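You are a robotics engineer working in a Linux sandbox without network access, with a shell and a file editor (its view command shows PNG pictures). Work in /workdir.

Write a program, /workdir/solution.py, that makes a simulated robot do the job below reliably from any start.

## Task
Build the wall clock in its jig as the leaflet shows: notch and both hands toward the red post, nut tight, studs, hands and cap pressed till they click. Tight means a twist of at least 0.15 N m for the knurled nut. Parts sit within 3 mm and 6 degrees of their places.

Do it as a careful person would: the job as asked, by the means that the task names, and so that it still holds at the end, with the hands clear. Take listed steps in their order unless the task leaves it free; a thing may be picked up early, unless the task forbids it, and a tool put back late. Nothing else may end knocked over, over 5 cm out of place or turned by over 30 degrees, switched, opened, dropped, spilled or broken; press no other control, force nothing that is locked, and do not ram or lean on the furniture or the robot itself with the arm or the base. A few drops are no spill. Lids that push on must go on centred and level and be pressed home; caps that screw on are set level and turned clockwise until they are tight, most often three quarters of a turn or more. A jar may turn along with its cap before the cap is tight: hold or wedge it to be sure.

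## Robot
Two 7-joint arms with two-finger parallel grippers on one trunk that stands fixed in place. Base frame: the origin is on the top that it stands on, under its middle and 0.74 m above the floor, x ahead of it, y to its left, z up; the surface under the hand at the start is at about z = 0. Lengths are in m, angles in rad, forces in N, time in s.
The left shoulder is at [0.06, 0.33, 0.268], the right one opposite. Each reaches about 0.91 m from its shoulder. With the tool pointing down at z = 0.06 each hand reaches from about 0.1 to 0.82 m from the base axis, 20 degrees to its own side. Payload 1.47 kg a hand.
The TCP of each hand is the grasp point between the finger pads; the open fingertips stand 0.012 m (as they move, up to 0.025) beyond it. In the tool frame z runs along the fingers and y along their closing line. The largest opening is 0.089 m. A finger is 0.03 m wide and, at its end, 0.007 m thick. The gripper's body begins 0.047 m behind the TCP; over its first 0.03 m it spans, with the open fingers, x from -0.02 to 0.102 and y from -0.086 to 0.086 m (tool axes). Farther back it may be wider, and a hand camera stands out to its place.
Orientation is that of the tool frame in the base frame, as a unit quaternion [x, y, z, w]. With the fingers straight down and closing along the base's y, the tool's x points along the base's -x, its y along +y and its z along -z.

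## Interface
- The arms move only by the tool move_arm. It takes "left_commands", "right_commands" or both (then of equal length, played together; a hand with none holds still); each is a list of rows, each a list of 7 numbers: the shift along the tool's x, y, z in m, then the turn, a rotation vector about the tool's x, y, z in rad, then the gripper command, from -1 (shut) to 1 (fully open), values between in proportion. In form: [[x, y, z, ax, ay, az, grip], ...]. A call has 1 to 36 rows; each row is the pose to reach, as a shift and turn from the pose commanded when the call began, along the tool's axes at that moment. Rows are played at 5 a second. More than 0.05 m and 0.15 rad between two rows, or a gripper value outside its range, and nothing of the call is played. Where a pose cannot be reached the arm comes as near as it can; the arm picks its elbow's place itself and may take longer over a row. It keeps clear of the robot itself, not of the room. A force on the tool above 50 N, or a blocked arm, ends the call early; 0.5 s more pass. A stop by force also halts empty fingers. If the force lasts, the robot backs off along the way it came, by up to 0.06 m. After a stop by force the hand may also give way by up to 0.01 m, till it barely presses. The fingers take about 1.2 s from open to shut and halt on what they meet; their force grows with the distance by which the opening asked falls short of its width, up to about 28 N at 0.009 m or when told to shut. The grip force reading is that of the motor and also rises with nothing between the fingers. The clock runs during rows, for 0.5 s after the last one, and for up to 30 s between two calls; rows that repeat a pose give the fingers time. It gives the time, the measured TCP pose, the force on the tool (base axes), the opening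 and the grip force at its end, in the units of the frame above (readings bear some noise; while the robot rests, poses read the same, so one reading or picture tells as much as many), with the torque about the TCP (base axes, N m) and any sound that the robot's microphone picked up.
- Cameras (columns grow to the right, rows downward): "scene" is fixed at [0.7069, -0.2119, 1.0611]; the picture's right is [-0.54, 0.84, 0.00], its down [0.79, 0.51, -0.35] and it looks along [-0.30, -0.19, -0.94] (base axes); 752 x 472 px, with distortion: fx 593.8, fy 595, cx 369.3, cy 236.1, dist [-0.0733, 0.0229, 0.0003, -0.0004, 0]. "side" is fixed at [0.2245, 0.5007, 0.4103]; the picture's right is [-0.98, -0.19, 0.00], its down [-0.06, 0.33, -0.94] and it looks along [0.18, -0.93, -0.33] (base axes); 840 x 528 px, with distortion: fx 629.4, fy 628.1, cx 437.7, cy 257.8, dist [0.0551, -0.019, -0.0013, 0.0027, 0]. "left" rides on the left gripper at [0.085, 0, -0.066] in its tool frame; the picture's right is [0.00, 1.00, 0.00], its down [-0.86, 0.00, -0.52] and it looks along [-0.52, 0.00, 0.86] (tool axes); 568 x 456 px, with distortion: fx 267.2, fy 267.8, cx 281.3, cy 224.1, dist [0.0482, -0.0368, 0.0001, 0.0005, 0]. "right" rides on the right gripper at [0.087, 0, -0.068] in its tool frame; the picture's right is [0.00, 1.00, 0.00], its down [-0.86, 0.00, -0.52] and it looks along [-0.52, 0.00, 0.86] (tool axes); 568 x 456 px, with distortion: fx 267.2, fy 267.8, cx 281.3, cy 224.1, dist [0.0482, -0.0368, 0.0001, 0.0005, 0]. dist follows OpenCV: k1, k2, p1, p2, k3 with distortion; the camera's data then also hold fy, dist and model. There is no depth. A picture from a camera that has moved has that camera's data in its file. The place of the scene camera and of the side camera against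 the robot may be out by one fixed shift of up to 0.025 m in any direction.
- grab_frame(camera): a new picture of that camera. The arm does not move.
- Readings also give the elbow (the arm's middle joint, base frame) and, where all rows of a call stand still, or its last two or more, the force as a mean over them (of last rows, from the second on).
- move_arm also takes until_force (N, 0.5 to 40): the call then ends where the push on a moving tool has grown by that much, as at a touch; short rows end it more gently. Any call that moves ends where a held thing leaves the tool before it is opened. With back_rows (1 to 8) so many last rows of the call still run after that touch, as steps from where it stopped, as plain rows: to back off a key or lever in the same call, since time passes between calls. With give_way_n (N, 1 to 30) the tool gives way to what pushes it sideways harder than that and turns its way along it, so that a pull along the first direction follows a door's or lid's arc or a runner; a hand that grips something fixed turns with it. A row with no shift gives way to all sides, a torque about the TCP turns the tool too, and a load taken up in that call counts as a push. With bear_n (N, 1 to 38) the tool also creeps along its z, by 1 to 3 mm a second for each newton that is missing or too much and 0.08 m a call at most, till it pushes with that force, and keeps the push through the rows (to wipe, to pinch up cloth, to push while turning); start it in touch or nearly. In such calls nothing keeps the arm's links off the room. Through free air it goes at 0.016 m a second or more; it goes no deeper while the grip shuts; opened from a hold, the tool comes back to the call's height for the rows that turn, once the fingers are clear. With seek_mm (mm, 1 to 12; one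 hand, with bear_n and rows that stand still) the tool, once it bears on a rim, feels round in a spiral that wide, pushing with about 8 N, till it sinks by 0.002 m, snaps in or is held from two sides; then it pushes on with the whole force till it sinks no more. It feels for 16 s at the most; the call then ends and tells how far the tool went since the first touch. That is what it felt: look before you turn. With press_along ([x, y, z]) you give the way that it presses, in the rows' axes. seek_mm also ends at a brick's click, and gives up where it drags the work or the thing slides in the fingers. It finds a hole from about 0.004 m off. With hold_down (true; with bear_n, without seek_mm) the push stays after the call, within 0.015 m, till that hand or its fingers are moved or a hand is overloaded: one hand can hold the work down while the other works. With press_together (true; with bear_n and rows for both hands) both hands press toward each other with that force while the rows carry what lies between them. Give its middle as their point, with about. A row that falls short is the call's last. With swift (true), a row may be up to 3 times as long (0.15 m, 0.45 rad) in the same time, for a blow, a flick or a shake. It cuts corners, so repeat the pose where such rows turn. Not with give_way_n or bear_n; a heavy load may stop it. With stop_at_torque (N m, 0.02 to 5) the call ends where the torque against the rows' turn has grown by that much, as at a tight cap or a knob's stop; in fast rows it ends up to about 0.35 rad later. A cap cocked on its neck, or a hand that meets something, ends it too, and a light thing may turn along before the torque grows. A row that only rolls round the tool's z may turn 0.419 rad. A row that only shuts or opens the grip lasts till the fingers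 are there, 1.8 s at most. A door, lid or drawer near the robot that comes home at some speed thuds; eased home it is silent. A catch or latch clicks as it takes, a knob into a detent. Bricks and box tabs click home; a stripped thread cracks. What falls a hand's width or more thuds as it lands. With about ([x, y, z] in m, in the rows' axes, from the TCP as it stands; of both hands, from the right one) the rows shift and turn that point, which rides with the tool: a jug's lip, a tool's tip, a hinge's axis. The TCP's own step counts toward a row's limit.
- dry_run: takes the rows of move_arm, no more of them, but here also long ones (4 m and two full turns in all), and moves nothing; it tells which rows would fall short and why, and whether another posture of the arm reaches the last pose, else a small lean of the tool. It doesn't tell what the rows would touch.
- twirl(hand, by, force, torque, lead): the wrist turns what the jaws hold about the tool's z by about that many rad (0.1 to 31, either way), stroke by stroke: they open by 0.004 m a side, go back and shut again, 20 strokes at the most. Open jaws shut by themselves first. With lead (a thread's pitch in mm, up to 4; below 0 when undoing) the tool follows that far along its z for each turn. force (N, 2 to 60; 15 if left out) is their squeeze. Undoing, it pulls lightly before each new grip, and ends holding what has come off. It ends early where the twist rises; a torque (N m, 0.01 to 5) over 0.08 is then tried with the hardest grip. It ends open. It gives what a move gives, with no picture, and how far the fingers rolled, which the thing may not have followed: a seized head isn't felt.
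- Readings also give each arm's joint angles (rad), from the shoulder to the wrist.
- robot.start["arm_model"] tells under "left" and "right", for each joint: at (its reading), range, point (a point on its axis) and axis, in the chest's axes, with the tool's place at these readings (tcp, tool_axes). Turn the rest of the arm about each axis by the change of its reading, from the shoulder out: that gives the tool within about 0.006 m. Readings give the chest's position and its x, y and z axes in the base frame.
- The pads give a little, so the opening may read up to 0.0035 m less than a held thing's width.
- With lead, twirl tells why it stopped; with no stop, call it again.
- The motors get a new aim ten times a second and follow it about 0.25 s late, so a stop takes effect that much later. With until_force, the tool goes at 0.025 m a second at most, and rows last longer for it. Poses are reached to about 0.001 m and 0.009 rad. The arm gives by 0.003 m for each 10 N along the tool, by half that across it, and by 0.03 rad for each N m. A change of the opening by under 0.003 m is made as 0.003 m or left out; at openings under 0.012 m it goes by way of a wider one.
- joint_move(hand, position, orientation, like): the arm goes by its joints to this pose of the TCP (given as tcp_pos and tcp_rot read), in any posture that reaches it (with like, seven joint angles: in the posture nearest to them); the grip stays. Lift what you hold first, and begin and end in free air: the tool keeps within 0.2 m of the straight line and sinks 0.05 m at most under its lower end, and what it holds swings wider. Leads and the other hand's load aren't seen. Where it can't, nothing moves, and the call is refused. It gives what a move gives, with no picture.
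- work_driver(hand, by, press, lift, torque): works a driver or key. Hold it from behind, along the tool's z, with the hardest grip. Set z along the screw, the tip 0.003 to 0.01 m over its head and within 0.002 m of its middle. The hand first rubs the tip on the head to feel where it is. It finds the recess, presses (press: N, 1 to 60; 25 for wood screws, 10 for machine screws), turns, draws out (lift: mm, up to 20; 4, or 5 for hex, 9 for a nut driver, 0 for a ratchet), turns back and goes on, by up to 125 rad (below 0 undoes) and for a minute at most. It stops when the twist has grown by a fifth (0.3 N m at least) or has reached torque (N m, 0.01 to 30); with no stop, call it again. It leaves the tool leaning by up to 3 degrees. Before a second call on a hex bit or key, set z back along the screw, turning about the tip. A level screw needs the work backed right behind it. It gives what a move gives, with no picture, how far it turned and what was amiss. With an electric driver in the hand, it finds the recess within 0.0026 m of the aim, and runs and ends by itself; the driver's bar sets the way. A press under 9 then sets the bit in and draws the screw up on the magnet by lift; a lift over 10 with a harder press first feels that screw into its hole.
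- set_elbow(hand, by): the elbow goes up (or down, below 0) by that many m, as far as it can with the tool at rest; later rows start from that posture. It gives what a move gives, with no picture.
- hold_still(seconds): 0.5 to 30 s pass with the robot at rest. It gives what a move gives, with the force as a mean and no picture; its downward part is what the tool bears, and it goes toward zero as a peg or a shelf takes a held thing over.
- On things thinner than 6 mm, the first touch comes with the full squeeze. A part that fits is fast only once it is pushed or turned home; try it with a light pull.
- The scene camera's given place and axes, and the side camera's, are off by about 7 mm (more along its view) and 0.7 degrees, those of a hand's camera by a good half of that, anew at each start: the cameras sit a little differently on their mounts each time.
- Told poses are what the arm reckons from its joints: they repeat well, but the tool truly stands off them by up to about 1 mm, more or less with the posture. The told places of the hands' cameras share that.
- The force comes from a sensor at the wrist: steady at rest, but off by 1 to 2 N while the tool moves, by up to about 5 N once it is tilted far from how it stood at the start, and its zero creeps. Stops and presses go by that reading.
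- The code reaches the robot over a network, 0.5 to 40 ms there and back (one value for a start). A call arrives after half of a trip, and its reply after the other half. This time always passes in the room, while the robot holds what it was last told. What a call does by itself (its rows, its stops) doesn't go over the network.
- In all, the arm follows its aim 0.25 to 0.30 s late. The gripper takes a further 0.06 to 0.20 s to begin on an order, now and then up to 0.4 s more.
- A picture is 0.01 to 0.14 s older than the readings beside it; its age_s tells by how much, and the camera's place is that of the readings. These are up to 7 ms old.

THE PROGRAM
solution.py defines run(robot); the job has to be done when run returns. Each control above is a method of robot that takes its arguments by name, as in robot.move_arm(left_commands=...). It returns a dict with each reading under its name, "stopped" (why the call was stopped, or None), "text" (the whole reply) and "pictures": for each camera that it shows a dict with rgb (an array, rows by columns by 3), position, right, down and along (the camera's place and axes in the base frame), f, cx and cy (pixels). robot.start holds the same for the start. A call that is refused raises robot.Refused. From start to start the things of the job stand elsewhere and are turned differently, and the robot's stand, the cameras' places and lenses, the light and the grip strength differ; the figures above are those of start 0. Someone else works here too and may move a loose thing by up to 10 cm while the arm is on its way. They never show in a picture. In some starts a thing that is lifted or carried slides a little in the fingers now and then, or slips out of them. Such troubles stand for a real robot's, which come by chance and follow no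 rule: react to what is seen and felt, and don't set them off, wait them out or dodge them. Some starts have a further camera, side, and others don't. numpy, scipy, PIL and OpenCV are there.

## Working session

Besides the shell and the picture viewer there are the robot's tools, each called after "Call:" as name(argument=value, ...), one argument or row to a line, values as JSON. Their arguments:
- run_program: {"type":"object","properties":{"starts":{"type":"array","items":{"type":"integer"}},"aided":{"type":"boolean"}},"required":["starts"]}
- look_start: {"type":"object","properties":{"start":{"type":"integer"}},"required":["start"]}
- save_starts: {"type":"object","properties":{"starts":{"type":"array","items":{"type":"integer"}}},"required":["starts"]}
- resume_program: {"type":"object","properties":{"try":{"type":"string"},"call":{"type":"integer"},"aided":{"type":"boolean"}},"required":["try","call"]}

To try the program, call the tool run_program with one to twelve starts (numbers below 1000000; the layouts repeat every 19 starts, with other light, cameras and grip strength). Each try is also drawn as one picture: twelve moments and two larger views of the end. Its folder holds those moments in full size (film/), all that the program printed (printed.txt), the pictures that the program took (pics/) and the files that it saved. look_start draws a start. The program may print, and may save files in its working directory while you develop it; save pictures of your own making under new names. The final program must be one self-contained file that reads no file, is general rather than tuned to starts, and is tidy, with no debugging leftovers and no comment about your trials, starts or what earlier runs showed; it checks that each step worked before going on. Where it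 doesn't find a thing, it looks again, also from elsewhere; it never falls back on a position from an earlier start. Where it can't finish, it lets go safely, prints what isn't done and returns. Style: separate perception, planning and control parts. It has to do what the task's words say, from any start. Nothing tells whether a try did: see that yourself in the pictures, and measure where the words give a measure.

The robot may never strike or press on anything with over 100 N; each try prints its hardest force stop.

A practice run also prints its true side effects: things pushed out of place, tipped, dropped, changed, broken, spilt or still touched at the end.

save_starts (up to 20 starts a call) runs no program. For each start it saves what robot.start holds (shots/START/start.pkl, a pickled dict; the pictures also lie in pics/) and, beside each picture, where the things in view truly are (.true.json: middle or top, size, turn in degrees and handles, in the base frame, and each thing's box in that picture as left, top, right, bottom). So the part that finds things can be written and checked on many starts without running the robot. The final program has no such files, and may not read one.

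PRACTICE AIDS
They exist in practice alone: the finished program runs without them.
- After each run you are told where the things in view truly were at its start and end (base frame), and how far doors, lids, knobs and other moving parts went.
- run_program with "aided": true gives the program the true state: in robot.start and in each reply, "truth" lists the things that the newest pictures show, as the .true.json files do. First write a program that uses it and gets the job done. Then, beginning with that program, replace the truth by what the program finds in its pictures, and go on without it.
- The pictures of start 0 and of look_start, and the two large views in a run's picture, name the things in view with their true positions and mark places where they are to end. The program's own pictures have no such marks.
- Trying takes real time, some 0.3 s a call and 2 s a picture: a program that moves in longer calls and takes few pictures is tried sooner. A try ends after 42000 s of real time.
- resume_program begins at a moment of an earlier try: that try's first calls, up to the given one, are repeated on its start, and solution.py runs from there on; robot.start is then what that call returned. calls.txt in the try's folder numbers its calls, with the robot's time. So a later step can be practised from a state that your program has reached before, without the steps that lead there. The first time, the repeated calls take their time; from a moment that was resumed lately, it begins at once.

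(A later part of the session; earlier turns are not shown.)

```bash
cd /workdir && cat src/20_perception.py src/22_silhouettes.py
```

```text
# ======================================================================================================================
# Perception
# ======================================================================================================================

class View:
    """A picture and the camera that took it. `mount` corrects the camera's told place; `tool` is the hand it rides on."""

    def __init__(self, picture, mount=np.eye(4), tool=None, opening=FULL_OPENING):
        self.image = np.asarray(picture["rgb"], np.float32)
        self.size = np.array(self.image.shape[1::-1])
        axes = np.array([picture["right"], picture["down"], picture["along"]], float).T
        self.told = make_pose(picture["position"], Rotation.from_matrix(axes).as_matrix())
        self.pose = self.told @ mount
        self.focal = np.array([picture["f"], picture.get("fy", picture["f"])], float)
        self.centre = np.array([picture["cx"], picture["cy"]], float)
        self.distortion = np.array(picture.get("dist", np.zeros(5)), float)
        self.tool, self.opening = tool, opening

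    @property
    def eye(self):
        return self.pose[:3, 3]

    def moved_to(self, tool):
        """The same hand camera with the tool elsewhere, to tell beforehand what it would see."""
        view = copy.copy(self)
        view.tool, view.pose = tool, tool @ inverse(self.tool) @ self.pose
        return view

    def project(self, points, pose=None):
        """Pixels of points in the base frame; those behind or far beside the camera land outside the picture."""
        pose = self.pose if pose is None else pose
        local = (np.asarray(points, float) - pose[:3, 3]) @ pose[:3, :3]
        depth = np.maximum(local[..., 2], np.hypot(local[..., 0], local[..., 1]) / 1.7 + 1e-9)
        x, y = local[..., 0] / depth, local[..., 1] / depth
        k1, k2, p1, p2, k3 = self.distortion
        square = x * x + y * y
        capped = np.minimum(square, 1.9)
        radial = 1 + capped * (k1 + capped * (k2 + capped * k3))
        return np.stack([x * radial + 2 * p1 * x * y + p2 * (square + 2 * x * x),
                         y * radial + 2 * p2 * x * y + p1 * (square + 2 * y * y)], -1) * self.focal + self.centre

    def rays(self, pixels):
        pixels = np.asarray(pixels, float)
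        flat = cv2.undistortPoints(((pixels - self.centre) / self.focal).reshape(-1, 1, 2), np.eye(3), self.distortion)
        return unit(np.c_[flat.reshape(-1, 2), np.ones(len(flat))] @ self.pose[:3, :3].T).reshape(*pixels.shape[:-1], 3)

    def on_level(self, pixels, height):
        rays = self.rays(pixels)
        return self.eye + rays * ((height - self.eye[2]) / np.minimum(rays[..., 2], -1e-6))[..., None]

    def scale(self, point):
        """Pixels per metre at a point."""
        return self.focal[0] / max((point - self.eye) @ self.pose[:3, 2], 0.02)

    @cached_property
    def cues(self):
        return colour_cues(self)

    def on_grid(self, cue, points, cell):
        """A colour cue at the points of a grid, averaged over cells of this size."""
        blur = 0.3 * cell * self.focal[0] / max(self.eye[2] * 1.2, 0.1)
        return sample(cv2.GaussianBlur(self.cues[cue], (0, 0), blur), self.project(points))

    def open_area(self, margin=0.002):
        """1 where the gripper does not stand in the picture, else 0."""
        area = np.ones(self.image.shape[:2], np.float32)
        if self.tool is not None:
            balls = gripper_balls(self.opening)
            balls = balls[(balls[:, 2] > -0.08) & (balls[:, 0] < 0.03)]
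            centres = place(self.tool, balls[:, :3])
            for centre, pixel, radius in zip(centres, self.project(centres), balls[:, 3]):
                cv2.circle(area, tuple(np.round(pixel).astype(int).tolist()),
                           int(1.1 * (radius + margin) * self.scale(centre)), 0, -1)
        return area

    def sees(self, points, solids, margin=0.002, growth=-0.0003):
        """Which points lie in the picture, with neither the gripper nor a solid in front."""
        points = np.asarray(points, float)
        return (sample(self.open_area(margin), self.project(points)) > 0.99) & ~hidden(solids, self.eye, points, growth)


def sample(image, pixels):
    """Interpolated values of an image at pixels of any shape; 0 outside."""
    flat = np.asarray(pixels, np.float32).reshape(-1, 2)
    padded = np.pad(flat, ((0, -len(flat) % 512), (0, 0))).reshape(-1, 512, 2) if len(flat) else np.zeros((1, 1, 2), "f")
    values = cv2.remap(image, padded, None, cv2.INTER_LINEAR, borderMode=cv2.BORDER_CONSTANT)
    return values.reshape(-1, *image.shape[2:])[:len(flat)].reshape(*np.shape(pixels)[:-1], *image.shape[2:])


# ----------------------------------------------------------------------------------------------------------------------
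# Fitting the edges of a known shape to pictures
# ----------------------------------------------------------------------------------------------------------------------

class Outline:
    """The edges of a shape, in the shape's own frame."""

    def __init__(self, spacing):
        self.spacing = spacing
        self.fixed, self.columns = [], []

    def line(self, start, end):
        start, end = np.array(start, float), np.array(end, float)
        count = max(2, int(np.linalg.norm(end - start) / self.spacing))
        shares = (np.arange(count)[:, None] + 0.5) / count
        self.fixed.append((start + shares * (end - start), np.tile(unit(end - start), (count, 1))))
        return self

    def polygon(self, corners, z):
        for start, end in zip(corners, [*corners[1:], corners[0]]):
            self.line((*start, z), (*end, z))
        return self

    def rectangle(self, low, high, z):
        return self.polygon([(low[0], low[1]), (high[0], low[1]), (high[0], high[1]), (low[0], high[1])], z)

    def circle(self, centre, radius, z, start=0.0, end=2 * np.pi):
        count = max(int(radius * (end - start) / self.spacing), int(2.6 * (end - start)), 2)
        angles = start + (np.arange(count) + 0.5) / count * (end - start)
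        cos, sin = np.cos(angles), np.sin(angles)
        self.fixed.append((np.c_[centre[0] + radius * cos, centre[1] + radius * sin, 0 * cos + z], np.c_[-sin, cos, 0 * cos]))
        return self

    def column(self, centre, radius, low, high):
        """The two sides of an upright cylinder, which depend on where it is seen from."""
        self.columns.append((np.array([*centre, 0.0]), radius, low, high))
        return self

    def seen_from(self, eye):
        """Points on the edges and their directions; every edge runs counter-clockwise round what it bounds."""
        parts = list(self.fixed)
        for centre, radius, low, high in self.columns:
            away = (eye - centre)[:2]
            if np.linalg.norm(away) > 2 * radius:
                count = max(3, int(2 * (high - low) / self.spacing))
                heights = low + (np.arange(count)[:, None] + 0.5) / count * (high - low)
                for side in (-1, 1):
                    yaw = np.arctan2(away[1], away[0]) + side * np.arccos(radius / np.linalg.norm(away))
                    parts.append((centre + radius * heading(yaw) + heights * Z, np.tile(side * Z, (count, 1))))
        self.ids = np.concatenate([np.full(len(p[0]), i) for i, p in enumerate(parts)])  #DBG
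        return np.concatenate([part[0] for part in parts]), np.concatenate([part[1] for part in parts])


class Edges:
    """The visible edge points of an outline in one view, and where the picture shows them."""

    def __init__(self, view, outline, pose, solids, image=None, margin=0.002):
        points, directions = outline.seen_from(place(inverse(pose), view.eye))
        seen = view.sees(place(pose, points), solids, margin)
        self.view, self.points, self.directions = view, points[seen], directions[seen]
        self.image = view.image if image is None else image
        self.found = self.normals = self.weights = None
        self.ids = outline.ids[seen]  #DBG

    def contrast(self, pixels, normals):
        """The step in colour across edges with these normals."""
        along = normals[..., ::-1] * (1, -1)
        step = sum(sample(self.image, pixels + 0.75 * normals + slide * along)
                   - sample(self.image, pixels - 0.75 * normals + slide * along) for slide in (-1.0, 0.0, 1.0)) / 3
        inside = np.all((pixels > 2) & (pixels < self.view.size - 3), -1)
        return (np.maximum(step, 0) if self.image.ndim == 2 else np.linalg.norm(step, axis=-1)) * inside

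    def projected(self, pose, camera=None):
        pixels = self.view.project(place(pose, self.points), camera)
        along = self.view.project(place(pose, self.points + 1e-4 * self.directions), camera) - pixels + 1e-9
        return pixels, unit(along[:, ::-1] * (1, -1))

    def best_shift(self, pose, reach):
        """The shift in the picture, of at most `reach` pixels, at which the edges match best, and that match."""
        pixels, normals = self.projected(pose)
        steps = np.arange(-reach, reach + 0.1, 1.0 if reach < 12 else 1.5)
        shifts = np.stack(np.meshgrid(steps, steps), -1).reshape(-1, 1, 2)
        every = slice(None, None, len(pixels) // 200 + 1)
        match = np.minimum(self.contrast(pixels[every] + shifts, normals[every]), 14).mean(1)
        return shifts[np.argmax(match), 0], match.max()

    def search(self, pose, reach, camera=None, shift=0.0):
        """Looks across each edge point, `reach` pixels either way, for the nearest clear edge."""
        pixels, self.normals = self.projected(pose, camera)
        pixels = pixels + shift
        offsets = np.arange(-reach - 0.5, reach + 0.6, 0.5)
        strength = self.contrast(pixels[:, None] + offsets[:, None] * self.normals[:, None], self.normals[:, None])
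        left, middle, right = strength[:, :-2], strength[:, 1:-1], strength[:, 2:]
        merit = np.sqrt(middle) * ((middle >= left) & (middle > right)) * np.exp(-0.5 * (offsets[1:-1] / reach) ** 2)
        rows, best = np.arange(len(pixels)), np.argmax(merit, 1)
        left, middle, right = left[rows, best], middle[rows, best], right[rows, best]
        fine = np.clip((right - left) / np.maximum(2 * middle - left - right, 1e-6) / 2, -0.5, 0.5)
        self.found = pixels + (offsets[1:-1][best] + 0.5 * fine)[:, None] * self.normals
        self.weights = np.clip((middle - 3) / 14, 0, 1) * (merit[rows, best] > 0)

    def errors(self, pose, camera=None):
        return ((self.view.project(place(pose, self.points), camera) - self.found) * self.normals).sum(1)

    def support(self, pose, camera=None, within=0.8):
        """The share of the edge points that the picture bears out."""
        return float(np.mean((np.abs(self.errors(pose, camera)) < within) & (self.weights > 0.2))) if len(self.points) else 0.0


def refine(edge_sets, model, spreads, reaches=(4, 2.5, 1.5), shifts=None):
    """Finds the parameters for which `model` (parameters, index of the view -> pose, camera pose) fits the edges.

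    `spreads` tells how far each parameter is likely to be from 0."""
    spreads = np.array(spreads, float)
    values = np.zeros(len(spreads))
    for stage, reach in enumerate(reaches):
        for index, edges in enumerate(edge_sets):
            pose, camera = model(values * spreads, index)
            edges.search(pose, reach, camera, shifts[index] if shifts and not stage else 0.0)
        weights = np.concatenate([edges.weights for edges in edge_sets])

        def errors(trial):
            return np.concatenate([edges.errors(*model(trial * spreads, index)) for index, edges in enumerate(edge_sets)])

        for iteration in range(5):
            error = errors(values)
            if iteration in (0, 2):
                slope = np.stack([errors(values + 1e-3 * step) - error for step in np.eye(len(values))], 1) / 1e-3
            tolerance = 0.3 * reach if stage or iteration or not shifts else 1e3
            trust = 2.0 * weights / (1 + (error / tolerance) ** 2)
            values -= np.linalg.solve(slope.T @ (slope * trust[:, None]) + np.eye(len(values)), slope.T @ (trust * error) + values)
    return values * spreads


def fit_outline(views, outline, guess, solids=(), spreads=(0.004, 0.004, 0.001, 0.001, 0.001, 0.05), reach=0, filter=None,
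                reaches=(4, 2.5, 1.5), margin=0.002):
    """The pose near the guess at which an outline fits the views, and the share of its edges that was found."""
    edge_sets = [Edges(view, outline, guess, solids, filter and filter(view), margin) for view in views]
    edge_sets = [edges for edges in edge_sets if len(edges.points) >= 8]
    if not edge_sets:
        return guess, 0.0
    shifts = [edges.best_shift(guess, reach)[0] for edges in edge_sets] if reach else None
    change = refine(edge_sets, lambda p, index: (guess @ make_pose(p[:3], p[3:]), None), spreads, reaches, shifts)
    pose = guess @ make_pose(change[:3], change[3:])
    _LOG['edges'] = (edge_sets, pose)  #DBG
    return pose, float(np.average([edges.support(pose) for edges in edge_sets], weights=[len(e.points) for e in edge_sets]))


def jig_outline():
    outline = Outline(0.004).rectangle(PLATE_LOW, PLATE_HIGH, PLATE_HIGH[2])
    for half in (HOUSING_HALF, POCKET_HALF):
        outline.rectangle((-half, -half), (half, half), HOUSING_TOP)
    for post in POSTS:
        outline.circle(post, POST_RADIUS, POST_TOP).column(post, POST_RADIUS, 0.02, POST_TOP - 0.002)
    return outline.column(RED_POST, RED_POST_RADIUS, 0.015, RED_POST_TOP - 0.002)


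def board_outline():
    outline = Outline(0.004).rectangle(np.negative(BOARD_HALF), BOARD_HALF, BOARD_TOP)
    for hole in BOARD_HOLES:
        outline.circle(hole, 0.0028, BOARD_TOP)
    for (x, y), half in RIDGES:
        for side, end in itertools.product((-1, 1), repeat=2):
            outline.line((x + end * 0.011, y + side * half, RIDGE_TOP), (x + end * 0.018, y + side * half, RIDGE_TOP))
    return outline


def face_outline():
    """The edges of the clock face; its frame lies in its top, with x toward the notch."""
    outline = Outline(0.004).circle((0, 0), FACE_RADIUS, 0, 0.07, 2 * np.pi - 0.07)
    outline.spacing = 0.0015
    for hole in STUD_HOLES:
        outline.circle(hole, 0.0056, 0).circle(hole, 0.0031, 0)
    corners = [(FACE_RADIUS, NOTCH_HALF_WIDTH, 0), (NOTCH_ROOT, NOTCH_HALF_WIDTH, 0),
               (NOTCH_ROOT, -NOTCH_HALF_WIDTH, 0), (FACE_RADIUS, -NOTCH_HALF_WIDTH, 0)]
    for start, end in zip(corners, corners[1:]):
        outline.line(start, end)
    return outline


def part_outline(part):
    outline = Outline(0.0012)
    if part.hole:
        outline.circle((0, 0), part.hole, part.height)
    if part is not HANGER:
        outline.circle((0, 0), part.radius, part.height)
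    for (start, end), side in itertools.product(zip(part.blade, part.blade[1:]), (-1, 1)):
        start, end = (np.array([x, side * y, 0.0018]) for x, y in (start, end))
        if part is HANGER:
            if start[1] == end[1]:
                outline.line(start, end)
        elif start[0] > 0:
            outline.line(start + max(0.009 - start[0], 0) * unit(end - start), end)
    if part is HANGER:
        outline.circle((0.042, 0), 0.0033, part.height)
        for x in (part.blade[0][0], part.blade[-1][0]):
            outline.line((x, -0.004, part.height), (x, 0.004, part.height))
    return outline


def locate_shaft(views, guess, stack, solids):
    """The shaft's foot, from the steps that stand out above the parts stacked on it, and the share of edges found."""
    outline, steps, low = Outline(0.0008), [], stack
    for radius, top in SHAFT_STEPS:
        if top > low + 0.002:
            outline.column((0, 0), radius, max(low, top - 0.012) + 0.0007, top - 0.0007).circle((0, 0), radius, top)
            steps.append(Column(guess[:2, 3], radius, low, top))
            low = top
    return fit_outline(views, outline, guess, [*solids, *steps], (0.0015, 0.0015, 0.0007, 1e-6, 1e-6, 1e-6), 4, reaches=(2.5, 1.5, 1.5))


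def best_turn(views, outline, pose, turns, reach, solids=lambda pose: ()):
    """The pose, turned about its z by one of the angles, at which an outline matches best within `reach` pixels."""
    def match(trial):
        edge_sets = [Edges(view, outline, trial, solids(trial), margin=0.008) for view in views]
        return sum(edges.best_shift(trial, reach)[1] for edges in edge_sets if len(edges.points) >= 8)

    return max((pose @ flat_pose(0, 0, turn) for turn in turns), key=match)


def calibrate(views, jig, reaches=(27, 9, 0)):
    """The hand camera's correction and the jig's pose, from views of the jig with the wrist turned in various ways."""
    mount = inverse(views[0].told) @ views[0].pose
    for reach in reaches:
        edge_sets = [Edges(view, jig_outline(), jig, jig_solids(jig), margin=0.008 if reach else 0.003) for view in views]
        edge_sets = [edges for edges in edge_sets if len(edges.points) >= 60]
        if len(edge_sets) < 3:
            return mount, jig, 0.0
        shifts = [edges.best_shift(jig, reach)[0] for edges in edge_sets] if reach else None

        def model(p, index):
            camera = edge_sets[index].view.told @ mount @ make_pose(p[:3], p[3:6])
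            return jig @ flat_pose(*p[6:9]), shifted(camera, p[9 + 3 * index:12 + 3 * index])

        spreads = [0.006] * 3 + [0.008] * 3 + [0.01, 0.01, 0.05] + [0.0002] * 3 * len(edge_sets)
        change = refine(edge_sets, model, spreads, (6, 4, 3) if reach else (3, 2, 1.5), shifts)
        support = np.mean([edges.support(*model(change, index)) for index, edges in enumerate(edge_sets)])
        _LOG['calib'] = (edge_sets, [model(change, i) for i in range(len(edge_sets))], change)  #DBG
        mount, jig = mount @ make_pose(change[:3], change[3:6]), jig @ flat_pose(*change[6:9])
        for view in views:
            view.pose = view.told @ mount
    return mount, jig, support


# ----------------------------------------------------------------------------------------------------------------------
# Fitting the silhouettes of the small loose parts
# ----------------------------------------------------------------------------------------------------------------------

MISMATCH_LIMIT = 0.2


def yellowness(image):
    """Near 1 on brass, about 0.35 on wood and near 0 on grey, whatever the shade."""
    return 1 - (image[..., 2] + 3) / (image[..., 1] * 0.6 + image[..., 0] * 0.4 + 6)


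class Patch:
    """The pixels round a loose part in one view, with the share of each that looks like the part."""

    def __init__(self, view, body, centre, solids):
        self.view = view
        self.scale = scale = view.scale(centre) / (unit(centre - view.eye) @ view.pose[:3, 2]) ** 0.5
        reach = (body.reach + 0.006) * scale
        middle = np.round(view.project(centre))
        steps = np.arange(-int(reach), int(reach) + 1)
        pixels = middle + np.stack(np.meshgrid(steps, steps), -1).reshape(-1, 2)
        pixels = pixels[np.linalg.norm(pixels - middle, axis=1) < reach]
        front = view.eye + view.rays(pixels) * (np.linalg.norm(centre - view.eye) - body.reach)
        self.pixels = pixels[view.sees(front, solids, 0.001, 0.001)]
        self.usable = len(self.pixels) > 0.5 * len(pixels)
        if not self.usable:
            return
        colours = sample(cv2.GaussianBlur(view.image, (0, 0), 0.5), self.pixels)
        distance = np.linalg.norm(self.pixels - middle, axis=1) / scale
        around, within = distance > body.reach + 0.002, distance < 0.8 * body.reach
        if around.sum() < 20 or within.sum() < 12:
            self.usable = False
            return
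        value = yellowness(colours)
        ground = np.percentile(value[around], 70)
        self.contrast = np.percentile(value[within], 75) - ground
        self.share = np.clip((value - ground) / max(self.contrast, 0.1) * 1.3 - 0.15, 0, 1)
        glint = colours[:, 1] > 1.12 * np.percentile(colours[around, 1], 90)
        self.weights = np.where(glint & (self.share < 0.6), 0.05, 1.0)

    def depth_in(self, body, pose):
        """How far each pixel lies inside the body's silhouette; below 0 outside."""
        depth = np.full(len(self.pixels), -np.inf)
        for piece in body.pieces:
            hull = cv2.convexHull(self.view.project(place(pose, body.rings(piece))).astype("f"))[:, 0].astype(float)
            inward = unit((np.roll(hull, -1, 0) - hull)[:, ::-1] * (-1, 1) + 1e-9)
            depth = np.maximum(depth, (self.pixels @ inward.T - (hull * inward).sum(1)).min(1))
        return depth

    def errors(self, body, pose, softness):
        return (0.5 + 0.5 * np.tanh(self.depth_in(body, pose) / softness) - self.share) * self.weights

    def mismatch(self, body, pose):
        """The pixels in and next to the silhouette that contradict it, as a share of its area."""
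        depth = self.depth_in(body, pose)
        wrong = np.maximum(np.abs(self.errors(body, pose, 1.0)) - 0.25, 0) / 0.75
        area = (depth > 0).sum()
        return float(wrong[depth > -5].sum() / area) if area > 0.25 * (body.reach * self.scale) ** 2 else 1.0


def fit_body(patches, body, guess, spreads=(0.004, 0.004, 0.004, 0.4, 0.4), steps=(2.5, 1.5, 1.0, 1.0, 1.0)):
    """The pose near the guess at which a body's silhouette fits the patches, and the mismatch that is left.

    `spreads` tells how far it may shift along the base's axes and tilt about its own."""
    spreads, values = np.array(spreads, float), np.zeros(5)
    nudges = np.array([1e-4, 1e-4, 1e-4, 0.01, 0.01]) / spreads

    def pose_for(trial):
        change = trial * spreads
        return shifted(guess @ turned(np.eye(4), body.middle, (*change[3:], 0)), change[:3])

    for softness in steps:
        def errors(trial):
            return np.concatenate([patch.errors(body, pose_for(trial), softness) for patch in patches]) / 0.6

        error = errors(values)
        slope = np.stack([(errors(values + nudge * axis) - error) / nudge for nudge, axis in zip(nudges, np.eye(5))], 1)
        values -= 1.3 * np.linalg.solve(slope.T @ slope + 1.3 * np.eye(5), slope.T @ error + values)
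    pose = pose_for(values)
    return pose, float(np.mean([patch.mismatch(body, pose) for patch in patches]))


def axis_pose(body, middle, axis):
    """The pose that puts a body's middle at a point and its z along an axis."""
    axis = unit(axis)
    across = unit(np.cross(Z, axis)) if abs(axis[2]) < 0.9999 else Y
    return make_pose(middle, np.array([np.cross(across, axis), across, axis]).T) @ make_pose(-body.middle)


def rest_poses(body, centre, level):
    """The ways in which a body can rest on a level, each with the freedom that is left to it."""
    turns = np.arange(12) * np.pi / 6
    standing, lying = (0.004, 0.004, 0.0007, 0.01, 0.01), (0.004, 0.004, 0.0007, 0.4, 0.01)
    if body is STUD_BODY:
        ways = [(-Z, standing)] + [(heading(turn) - 0.035 * Z, lying) for turn in turns]
    else:
        ways = [(Z, standing)]
    for axis, freedom in ways:
        pose = axis_pose(body, centre, axis)
        yield shifted(pose, (level - body.underside(pose)) * Z), freedom


def locate_cap(views, centre, level, solids):
    """The cap's side lies in shade, so it is found by its bright top."""
    outline = Outline(0.0012).circle((0, 0), CAP.radius - 0.00045, CAP.height - 0.0005)
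    guess = flat_pose(*centre[:2], 0, level)
    spreads = (0.004, 0.004, 0.0007, 1e-6, 1e-6, 1e-6)
    pose, support = fit_outline(views, outline, guess, solids, spreads, 9, lambda view: 2 * view.image[..., 2], (3, 2, 1.5))
    return pose, 0.4 * (1 - support)


def locate_body(views, body, centre, level, solids):
    """The pose of a loose part near a point on a level, and the mismatch that is left."""
    if body is CAP_BODY:
        return locate_cap(views, centre, level, solids)
    pose, _ = next(rest_poses(body, centre, level))
    for attempt in range(3):
        patches = [Patch(view, body, place(pose, body.middle), solids) for view in views]
        patches = [patch for patch in patches if patch.usable]
        if not patches:
            return pose, 1.0
        if attempt < 2:
            pose, _ = fit_body(patches, body, pose, (0.004, 0.004, 0.003 if len(patches) > 1 else 1e-4, 0.01, 0.01), (4, 3, 2))
    _LOG['patches'] = patches  #DBG
    centre = place(pose, body.middle)

    def best(guesses):
        rough = sorted(((*fit_body(patches, body, *guess, (3.0, 2.0)), guess[1]) for guess in guesses), key=lambda fit: fit[1])
        return min((fit_body(patches, body, pose, freedom) for pose, _, freedom in rough[:3]), key=lambda fit: fit[1])

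    pose, mismatch = best(rest_poses(body, centre, level))
    if (mismatch > 0.06 or body is NUT_BODY) and len(patches) > 1:
        slants = (1.2,) if body is NUT_BODY else (-0.5, 0.5)
        leaning = [axis_pose(body, centre, heading(turn) + slant * Z) for turn in np.arange(8) * np.pi / 4 for slant in slants]
        askew = best((shifted(pose, (level - body.underside(pose)) * Z), (0.004, 0.004, 0.004, 0.4, 0.4)) for pose in leaning)
        _LOG['askew'] = askew  #DBG
        if askew[1] < 0.6 * mismatch - 0.005:
            return askew
    return pose, mismatch


def relocate_item(views, item, solids):
    """The pose of a loose part in new views if it still lies about where it did, and the mismatch; None if unseen."""
    patches = [patch for patch in (Patch(view, item.body, item.centre, solids) for view in views) if patch.usable]
    if not patches:
        return None
    if item.body is CAP_BODY:
        return locate_cap([patch.view for patch in patches], item.centre, item.pose[2, 3], solids)
    lying = item.body is STUD_BODY and abs(item.axis[2]) < 0.9
    return fit_body(patches, item.body, item.pose, (0.001, 0.001, 0.0005, 0.1 if lying else 0.01, 0.01))
```

```bash
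cd /workdir && cat src/24_search.py src/30_planning.py
```

```text
# ----------------------------------------------------------------------------------------------------------------------
# Searching the bench by colour
# ----------------------------------------------------------------------------------------------------------------------

def colour_cues(view):
    """Maps from 0 to 1 that tell how a pixel differs from the wood of the bench, whatever the light's colour."""
    tone = np.log(cv2.GaussianBlur(view.image, (0, 0), 0.6) + 4)
    area = view.open_area(0.004) * (view.image.min(-1) < 250)
    rows, columns = np.mgrid[4:len(tone):6, 4:tone.shape[1]:6].reshape(2, -1)
    ground = view.on_level(np.c_[columns, rows], 0.0)
    colours = tone[rows, columns][(area[rows, columns] > 0) & (np.linalg.norm(ground - (0.35, 0, 0), axis=1) < 0.8)]
    colours = colours if len(colours) > 50 else tone[rows, columns]
    colours = colours[colours[:, 1] >= np.percentile(colours[:, 1], 35)]
    warmth = colours[:, 0] - colours[:, 2]
    steps = np.arange(0, 1.5, 0.01)
    votes = np.exp(-0.5 * ((warmth - steps[:, None]) / 0.035) ** 2).sum(1)
    commonest = steps[np.argmax(votes * np.exp(3 * np.minimum(steps - np.median(warmth), 0.15)))]
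    nearest = np.argsort(np.abs(warmth - commonest))[:len(warmth) // 5 + 1]
    red, green, blue = np.moveaxis(tone - np.median(colours[nearest], 0), -1, 0)
    cues = {"grey": (blue - red - 0.05) / 0.22, "wood": np.minimum(1 - (blue - red - 0.05) / 0.22, 2 + green / 0.7),
            "dark": -(green + 0.2) / 0.8, "pale": np.minimum((blue - red - 0.03) / 0.1, 1.5 + green / 0.6),
            "red": (red - green - 0.15) / 0.4, "teal": (green - red - 0.2) / 0.4}
    return {name: (np.clip(cue, 0, 1) * area).astype(np.float32) for name, cue in {**cues, "seen": 1}.items()}


def ring(radius, z, count=16):
    return [(*(radius * heading(angle))[:2], z) for angle in np.arange(count) * 2 * np.pi / count]


def lattice(xs, ys, z):
    return [(x, y, z) for x in xs for y in ys]


def on_slot(part, xs):
    return [(*place(flat_pose(*part.slot), (x, 0, 0))[:2], RIDGE_TOP + 0.002) for x in xs]


# What shows where on a thing: cue, points in the thing's frame, and how far off the cue may be.
JIG_MARKS = [("grey", lattice((-0.06, -0.02, 0.02, 0.06, 0.1), (-0.06, 0.06), 0.01) + lattice((-0.06, 0.1), (-0.025, 0.025), 0.01), 0),
             ("wood", lattice((-0.05, 0.02, 0.09), (-0.09, 0.09), 0.01) + lattice((-0.09, 0.135), (-0.05, 0.05), 0.01), 0),
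             ("grey", lattice((-0.03, 0, 0.03), (-0.03, 0, 0.03), 0.06), 0),
             ("red", [(*RED_POST, z) for z in (0.03, 0.05, 0.07)], 0.006)]
FACE_MARKS = [("grey", ring(0.09, 0.046), 0), ("dark", ring(0.09, 0.046), 0), ("wood", ring(0.115, 0.046), 0),
              ("red", ring(0.058, 0.046), 0.008), ("pale", ring(0.04, 0.046), 0.008)]
BOARD_MARKS = [("teal", on_slot(HOUR, (0, 0.015, 0.035)), 0.004), ("red", on_slot(MINUTE, (0, 0.02, 0.04, 0.055)), 0.004),
               ("grey", on_slot(HANGER, (0.012, 0.022, 0.032)), 0.004), ("dark", on_slot(RUBBER, (-0.007, 0.007)), 0.004),
               ("wood", lattice((-0.04, 0.02), (-0.09, -0.03, 0.03, 0.09), BOARD_TOP), 0)]
LEAFLET_MARKS = [("pale", lattice((0.012 * LEAFLET_SLOPE,), np.linspace(-0.2, 0.2, 9), 0.012), 0.004),
                 *[("pale", lattice((z * LEAFLET_SLOPE,), np.linspace(-0.2, 0.2, 7), z), 0.008) for z in (0.08, 0.16)],
                 ("wood", lattice((-0.015,), np.linspace(-0.2, 0.2, 9), 0.0), 0),
                 ("wood", lattice((0.02 * LEAFLET_SLOPE,), (-0.23, 0.23), 0.02), 0)]


def search(views, marks, low, high, yaws, frame=np.eye(4), cell=0.005, count=3):
    """The flat poses, within a rectangle of the frame, at which a thing's marks show best: (score, pose), best first."""
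    pad = int(max(np.hypot(x, y) for _, points, _ in marks for x, y, _ in points) / cell) + 2
    xs, ys = (np.arange(start - pad * cell, end + pad * cell, cell) for start, end in zip(low, high))
    grid = place(frame, np.stack(np.meshgrid(xs, ys, [0.0], indexing="ij"), -1)[:, :, 0])
    layers = {}
    for name, points, slack in marks:
        for z in {point[2] for point in points}:
            cue, seen = (sum(view.on_grid(key, grid + z * Z, cell) for view in views) for key in (name, "seen"))
            size = 2 * round(slack / cell) + 1
            layers[name, z, slack] = cv2.dilate(cue / np.maximum(seen, 1), np.ones((size, size), np.uint8))
    best = np.zeros((2, len(xs) - 2 * pad, len(ys) - 2 * pad))
    for yaw in yaws:
        score = 1.0
        for name, points, slack in marks:
            steps = np.round(place(flat_pose(0, 0, yaw), points)[:, :2] / cell).astype(int) + pad
            score = score * (0.1 + sum(layers[name, point[2], slack][i:i + best.shape[1], j:j + best.shape[2]]
                                       for point, (i, j) in zip(points, steps)) / len(points))
        better = score > best[0]
        best[0][better], best[1][better] = score[better], yaw
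    found = []
    for _ in range(count):
        i, j = np.unravel_index(np.argmax(best[0]), best[0].shape)
        found.append((best[0, i, j] / 1.1 ** len(marks), frame @ flat_pose(xs[i + pad], ys[j + pad], best[1, i, j])))
        best[0, max(i - 8, 0):i + 9, max(j - 8, 0):j + 9] = 0
    return found
def best_fit(views, outline, guesses, spreads, solids=()):
    """The guess that, once fitted, is borne out best, and the share of its edges that was found."""
    fits = [fit_outline(views, outline, guess, solids, spreads, reach=12, reaches=(6, 4, 2.5)) for guess in guesses]
    pose = max(fits, key=lambda fit: fit[1])[0]
    return fit_outline(views, outline, pose, solids, spreads)


def find_leaflet(views, jig, solids):
    guesses = search(views, LEAFLET_MARKS, (0.1, -0.3), (0.4, 0.3), np.radians(np.arange(-30, 31, 2)), jig, count=4)
    foot = Outline(0.006).line((0, -LEAFLET_HALF_WIDTH, 0.003), (0, LEAFLET_HALF_WIDTH, 0.003))
    pose, support = best_fit(views, foot, [pose for _, pose in guesses], (0.02, 1e-6, 1e-6, 1e-6, 1e-6, 0.1), solids)

    def edge_step(trial):
        """How much paler it is just inside the side edges than just outside."""
        points = place(trial, lattice((0,), (-1, 1), 0))[:, None] - trial[:3, 3]
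        rise = place(trial, [(z * LEAFLET_SLOPE, 0, z) for z in np.arange(0.01, 0.08, 0.005)])
        inside, outside = (rise + points * (LEAFLET_HALF_WIDTH + offset) for offset in (-0.003, 0.005))
        return sum(np.sum((sample(view.cues["pale"], view.project(inside)) - sample(view.cues["pale"], view.project(outside)))
                          * (sample(view.cues["seen"], view.project(outside)) > 0.9)) for view in views)

    return max((pose @ flat_pose(0, y) for y in np.arange(-0.15, 0.15, 0.003)), key=edge_step), support


def find_board(views, jig, low, high, solids):
    guesses = search(views, BOARD_MARKS, low, high, np.radians(np.arange(0, 360, 3)), jig, count=2)
    return best_fit(views, board_outline(), [pose for _, pose in guesses], (0.01, 0.01, 1e-6, 1e-6, 1e-6, 0.1), solids)


def find_face(views, jig, low, high, solids):
    guesses = [shifted(pose, (STAND_TOP + FACE_THICKNESS) * Z) for _, pose in search(views, FACE_MARKS, low, high, [0.0], jig)]
    disc, _ = best_fit(views, Outline(0.004).circle((0, 0), FACE_RADIUS, 0), guesses, (0.01, 0.01, 0.001, 1e-6, 1e-6, 1e-6), solids)
    return fit_face(views, turn_to_notch(views, disc, solids), solids)


def turn_to_notch(views, face, solids):
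    """The pose of a face turned so that its x points to the notch."""
    turns = np.radians(np.arange(0, 360, 0.5))
    rim = np.stack([np.cos(turns), np.sin(turns), 0 * turns], 1)
    marks = np.zeros((2, len(turns)))
    for view in views:
        spots = [place(face, radius * rim) for radius in (0.0975, 0.08 - 0.0044, 0.08 + 0.0044, 0.08)]
        seen = np.all(view.sees(spots, solids), 0)
        edge, inner, outer, hole = np.log(sample(view.image, view.project(spots))[..., 0] + 20)
        notch = ndimage.uniform_filter1d(edge, 7, mode="wrap")
        notch -= np.maximum(np.roll(notch, 12), np.roll(notch, -12))
        ringed = ndimage.uniform_filter1d(np.minimum(inner, outer) - hole, 5, mode="wrap")
        marks += seen * np.roll(seen, 12) * np.roll(seen, -12) * np.maximum([notch, ringed], 0)
    score = marks[0] + sum(np.roll(marks[1], quarter * len(turns) // 4) for quarter in range(4))
    return face @ flat_pose(0, 0, turns[np.argmax(score)])


def fit_face(views, guess, solids, spreads=(0.003, 0.003, 0.001, 0.003, 0.003, 0.03), reach=0):
    return fit_outline(views, face_outline(), guess, solids, spreads, reach)


def brass_cue(colours, seen, cell):
    """How much yellower a small spot is than its surroundings."""
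    cue = cv2.GaussianBlur(yellowness(colours), (0, 0), 0.7)
    window = np.ones((round(0.034 / cell) | 1,) * 2, np.uint8)
    ground = cv2.dilate(np.where(seen, cv2.erode(np.where(seen, cue, 9), window), -9), window)
    return cv2.GaussianBlur(np.minimum(cue - np.maximum(ground, 0.3), 0.45) * seen, (0, 0), 0.003 / cell)


def cap_cue(colours, seen, cell):
    """How much whiter a disc of the cap's size is than anything round it."""
    cue = np.log(colours[..., 2] + 10)
    radius = np.hypot(*np.mgrid[-6:7, -6:7]) * cell
    inside = cv2.erode(cue, (radius < 0.0035).astype(np.uint8))
    around = cv2.dilate(np.where(seen, cv2.blur(cue, (3, 3)), 0), (np.abs(radius - 0.011) < 0.0012).astype(np.uint8))
    return cv2.dilate(np.clip(inside - around, -0.05, 0.3), np.ones((2, 2), np.uint8))


def find_spots(views, grid, cue, solids):
    """The points of a square grid at which a cue stands out in the views that see them: (strength, point), best first."""
    cell = np.linalg.norm((grid[1, 0] - grid[0, 0])[:2])
    coarse = grid[1::3, 1::3]
    total, count = np.zeros((2, *grid.shape[:2]))
    for view in views:
        seen = view.sees(coarse, solids, 0.004, 0.002) & (np.linalg.norm(coarse - view.eye, axis=-1) < 0.5)
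        seen = cv2.resize(seen.astype("f"), grid.shape[1::-1]) > 0.99
        weight = seen / np.linalg.norm(grid - view.eye, axis=-1) ** 2
        total += weight * cue(sample(view.image, view.project(grid)), seen, cell)
        count += weight
    strength = total / (count + 2)
    peaks = (strength == ndimage.maximum_filter(strength, round(0.02 / cell) | 1)) & (strength > 0.06)
    return sorted(((strength[i, j], grid[i, j]) for i, j in zip(*np.nonzero(peaks))), key=lambda spot: -spot[0])


def find_items(views, grid, solids, wanted, known):
    """Those of the wanted bodies that the views show on the surface of the grid, apart from the known items."""
    wanted, found = list(wanted), []
    for cue, height, bodies in ((brass_cue, 0.006, (STUD_BODY, NUT_BODY)), (cap_cue, CAP.height, (CAP_BODY,))):
        if not any(body in wanted for body in bodies):
            continue
        for _, spot in find_spots(views, grid + height * Z, cue, solids)[:18]:
            if distance_to([item.ball for item in known + found], spot) < 0.004:
                continue
            nearest = sorted((view for view in views if view.sees(spot[None], solids, 0.006, 0.002)[0]),
                             key=lambda view: np.linalg.norm(view.eye - spot))[:3]
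            fits = [(*locate_body(nearest, body, spot, spot[2] - height, solids), body) for body in bodies]
            pose, mismatch, body = min(fits, key=lambda fit: fit[1])
            item = Item(body, pose)
            if mismatch < MISMATCH_LIMIT and body in wanted and distance_to([item.ball for item in known + found], item.centre) > 0:
                log('found', body.name, mm(item.centre), item.axis, mismatch)  #DBG
                found.append(item)
                wanted.remove(body)
                if not any(body in wanted for body in bodies):
                    break
    return found


# ======================================================================================================================
# Planning
# ======================================================================================================================

class Kinematics:
    """Forward and inverse kinematics of one arm, for many postures at a time."""

    def __init__(self, start, side):
        model = start["arm_model"][side]
        chest = make_pose(start["chest position"], np.array(start["chest axes"], float).T)
        self.reference = np.array(model["at"], float)
        self.limits = np.array(model["range"], float)
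        self.points = place(chest, model["point"])
        self.axes = unit(np.array(model["axis"], float) @ chest[:3, :3].T)
        self.shoulder = self.points[0]
        self.tool = chest @ make_pose(model["tcp"], Rotation.from_matrix(np.array(model["tool_axes"]).T).as_matrix())
        self.cross = np.cross(self.axes[:, None], -np.eye(3))
        elbow, wrist = self.points[3], self.points[5]
        forearm = self.axes[4] * ((elbow - wrist) @ self.axes[4])
        self.link_balls = [(2, self.shoulder + share * (self.points[2] - self.shoulder), 0.075) for share in (0.4, 0.7)]
        self.link_balls += [(3, elbow, 0.105), (3, wrist + 0.85 * forearm, 0.075)]
        self.link_balls += [(4, wrist + share * forearm, 0.06) for share in (0.6, 0.4, 0.2)]
        self.link_balls += [(5, wrist + share * self.axes[5], 0.048) for share in (-0.04, 0.0, 0.04)]

    def links(self, postures):
        """How each link has moved away from the reference posture: (n, 7, 4, 4)."""
        angles = (np.atleast_2d(postures) - self.reference)[..., None, None]
        steps = np.tile(np.eye(4), (len(angles), 7, 1, 1))
        steps[..., :3, :3] += np.sin(angles) * self.cross + (1 - np.cos(angles)) * (self.cross @ self.cross)
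        steps[..., :3, 3] = self.points - np.einsum("njab,jb->nja", steps[..., :3, :3], self.points)
        for joint in range(1, 7):
            steps[:, joint] = steps[:, joint - 1] @ steps[:, joint]
        return steps

    def forward(self, postures):
        return self.links(postures)[:, 6] @ self.tool

    def balls(self, postures, tool_balls):
        """Centres (n, m, 3) and radii (m) of the spheres that fill the arm's links and then the tool."""
        links = self.links(postures)
        tools = links[:, 6] @ self.tool
        on_links = np.stack([links[:, j, :3, :3] @ point + links[:, j, :3, 3] for j, point, _ in self.link_balls], 1)
        on_tool = np.einsum("nab,mb->nma", tools[:, :3, :3], tool_balls[:, :3]) + tools[:, None, :3, 3]
        return np.concatenate([on_links, on_tool], 1), np.r_[[r for _, _, r in self.link_balls], tool_balls[:, 3]]

    def jacobian(self, links, tips):
        """How the joints move and turn the tool's tip; turns count as the way of a point 0.25 m out."""
        axes = np.einsum("njab,jb->nja", links[..., :3, :3], self.axes)
        points = np.einsum("njab,jb->nja", links[..., :3, :3], self.points) + links[..., :3, 3]
        return np.concatenate([np.cross(axes, tips[:, None] - points), 0.25 * axes], 2).transpose(0, 2, 1)

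    def compliance(self, posture):
        """The matrix that tells how far the fingertips give under a force."""
        jacobian = self.jacobian(self.links(posture), place(self.forward(posture)[0], [0.025 * Z]))[0, :3]
        return 1.35e-3 * jacobian @ jacobian.T + 2.2e-4 * np.eye(3)

    def solve(self, targets, seeds, steps=45, settle=0.12):
        """Postures for the target poses, from one seed each, and whether they reach them."""
        postures = np.array(seeds, float)
        low, high = self.limits.T
        for step in range(steps):
            links = self.links(postures)
            tools = links[:, 6] @ self.tool
            error = np.c_[targets[:, :3, 3] - tools[:, :3, 3],
                          0.25 * turn_of(targets[:, :3, :3] @ tools[:, :3, :3].transpose(0, 2, 1))]
            jacobian = self.jacobian(links, tools[:, :3, 3])
            wish = np.maximum(low + 0.45 - postures, 0) - np.maximum(postures - high + 0.45, 0)
            wish[:, 2] -= settle * (postures[:, 2] - seeds[:, 2])
            wish *= step < steps - 8
            rest = error - np.einsum("nij,nj->ni", jacobian, wish)
            weights = np.linalg.solve(jacobian @ jacobian.transpose(0, 2, 1) + 2e-4 * np.eye(6), rest[..., None])
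            change = wish + (jacobian.transpose(0, 2, 1) @ weights)[..., 0]
            change /= np.maximum(1, np.abs(change).max(1, keepdims=True) / 0.4)
            postures = np.clip(postures + change, low + 0.08, high - 0.08)
        return postures, np.linalg.norm(error, axis=1) < 5e-4

    def seeds(self, target):
        """Elbow-up postures that face the target, with the wrist set in various ways."""
        wrist = place(target, (0, 0, -0.25)) - self.shoulder
        facing = np.arctan2(wrist[1], wrist[0]) * np.sign(self.axes[0, 2])
        wrists = [(0.0, 1.2)] if target[2, 2] < -0.8 else [(0.0, 1.2), (0.0, -0.6), (1.5, 1.2), (-1.5, 1.2)]
        shapes = [(0.0, 0.1, swivel, 2.0, roll, pitch) for swivel in (0.0, -0.7, 0.7) for roll, pitch in wrists]
        if np.hypot(*wrist[:2]) < 0.3:  # close in, the hand hangs under the forearm
            shapes += [(-side * 1.2 * swivel, -0.4, side * swivel, 2.7, -side * (3.1 - swivel), -0.7)
                       for side in (-1, 1) for swivel in (0.4, 0.8)]
        return np.array([(facing + shape[0], *shape[1:], spin) for shape in shapes for spin in (-2.0, 0.0, 2.0)])


class Planner:
    """Finds postures and joint paths that keep the arm, the gripper and its load clear of the room."""

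    LINK_MARGIN = 0.012

    def __init__(self, kinematics):
        self.kinematics = kinematics
        self.own_base = [Column(kinematics.shoulder, 0.068, 0, 0.17), Ball(kinematics.shoulder, 0.105)]

    def clearance(self, postures, tool_balls, solids):
        """The least gap between the arm and the solids in each posture; the links count as a little thicker."""
        centres, radii = self.kinematics.balls(postures, tool_balls)
        gaps = distance_to(solids, centres)
        gaps[:, 5:] = np.minimum(gaps[:, 5:], distance_to(self.own_base, centres[:, 5:]))
        gaps[:, :len(self.kinematics.link_balls)] -= self.LINK_MARGIN
        return (gaps - radii).min(1)

    def strain(self, postures):
        """How awkward postures are: elbow swung out, joints near their limits, arm stretched."""
        low, high = self.kinematics.limits.T
        room = np.minimum(postures - low, high - postures)
        return (0.6 * postures[:, 2] ** 2 + 12 * (np.maximum(0.45 - room, 0) ** 2).sum(1)
                + 6 * np.maximum(0.75 - postures[:, 3], 0) ** 2)

    def postures(self, chains, tool_balls, solids, near, margin=0.0):
        """For each chain of poses that the arm is to pass in one sweep: (cost, postures), or (inf, None)."""
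        chains = np.array(chains)
        seeds = [self.kinematics.seeds(chain[0]) for chain in chains]
        owner = np.repeat(np.arange(len(chains)), [len(group) for group in seeds])
        postures, cost, found = np.concatenate(seeds), np.zeros(len(owner)), []
        for stage in range(chains.shape[1]):
            before = postures
            postures, good = self.kinematics.solve(chains[owner, stage], before, steps=20 if stage else 45)
            if stage:
                good &= np.abs(postures - before).max(1) < 1.0
            if good.any():
                good[good] = self.clearance(postures[good], tool_balls, solids) > margin
            found = [earlier[good] for earlier in found + [postures]]
            owner, postures = owner[good], postures[good]
            cost = np.maximum(cost[good], self.strain(postures))
            if not len(owner):
                return [(np.inf, None)] * len(chains)
        cost += 0.03 * np.abs(found[0] - near).sum(1)
        best = [(np.inf, None)] * len(chains)
        for index in np.argsort(-cost):
            best[owner[index]] = (cost[index], [stage[index] for stage in found])
        return best

    def path(self, start, goal, tool_balls, solids, margin=0.012):
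        """Postures between which straight joint moves lead from start to goal, or None."""
        at_start, at_goal = self.clearance(np.array([start, goal]), tool_balls, solids) - 0.001

        def free(first, last):
            line = np.linspace(first, last, int(np.abs(last - first).max() / 0.035) + 2)
            needed = np.minimum(margin, np.minimum(at_start + 0.02 * np.abs(line - start).max(1),
                                                   at_goal + 0.02 * np.abs(line - goal).max(1)))
            return bool(np.all(self.clearance(line, tool_balls, solids) > needed))

        if free(start, goal):
            return [start, goal]
        for rise in (0.04, 0.1, 0.18, 0.28):
            ends = np.array([start, goal])
            above, reached = self.kinematics.solve(make_pose(rise * Z) @ self.kinematics.forward(ends), ends)
            route = [start, *above[reached], goal]
            if all(free(*leg) for leg in zip(route, route[1:])):
                return self.shorten(route, free)
        return self.explore(start, goal, free)

    def explore(self, start, goal, free):
        """Grows a random tree from either end until the two meet."""
        random = np.random.default_rng(0)
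        low, high = self.kinematics.limits.T
        low = np.maximum(low + 0.1, np.minimum(start, goal) - 0.9)
        high = np.minimum(high - 0.1, np.maximum(start, goal) + 0.9)
        trees = [[[start]], [[goal]]]
        for attempt in range(700):
            mine, other = trees[attempt % 2], trees[1 - attempt % 2]
            aim = random.uniform(low, high)
            branch = min(mine, key=lambda route: np.linalg.norm(route[-1] - aim))
            node = branch[-1] + (aim - branch[-1]) * min(1, random.uniform(0.2, 1.0) / np.linalg.norm(aim - branch[-1]))
            if not free(branch[-1], node):
                continue
            mine.append(branch + [node])
            partner = min(other, key=lambda route: np.linalg.norm(route[-1] - node))
            if free(node, partner[-1]):
                route = mine[-1] + partner[::-1]
                return self.shorten(route[::-1] if attempt % 2 else route, free)
        return None

    @staticmethod
    def shorten(route, free):
        short, index = [route[0]], 0
        while index < len(route) - 1:
            index = next(ahead for ahead in range(len(route) - 1, index, -1)
                         if ahead == index + 1 or free(route[index], route[ahead]))
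            short.append(route[index])
        return short
```

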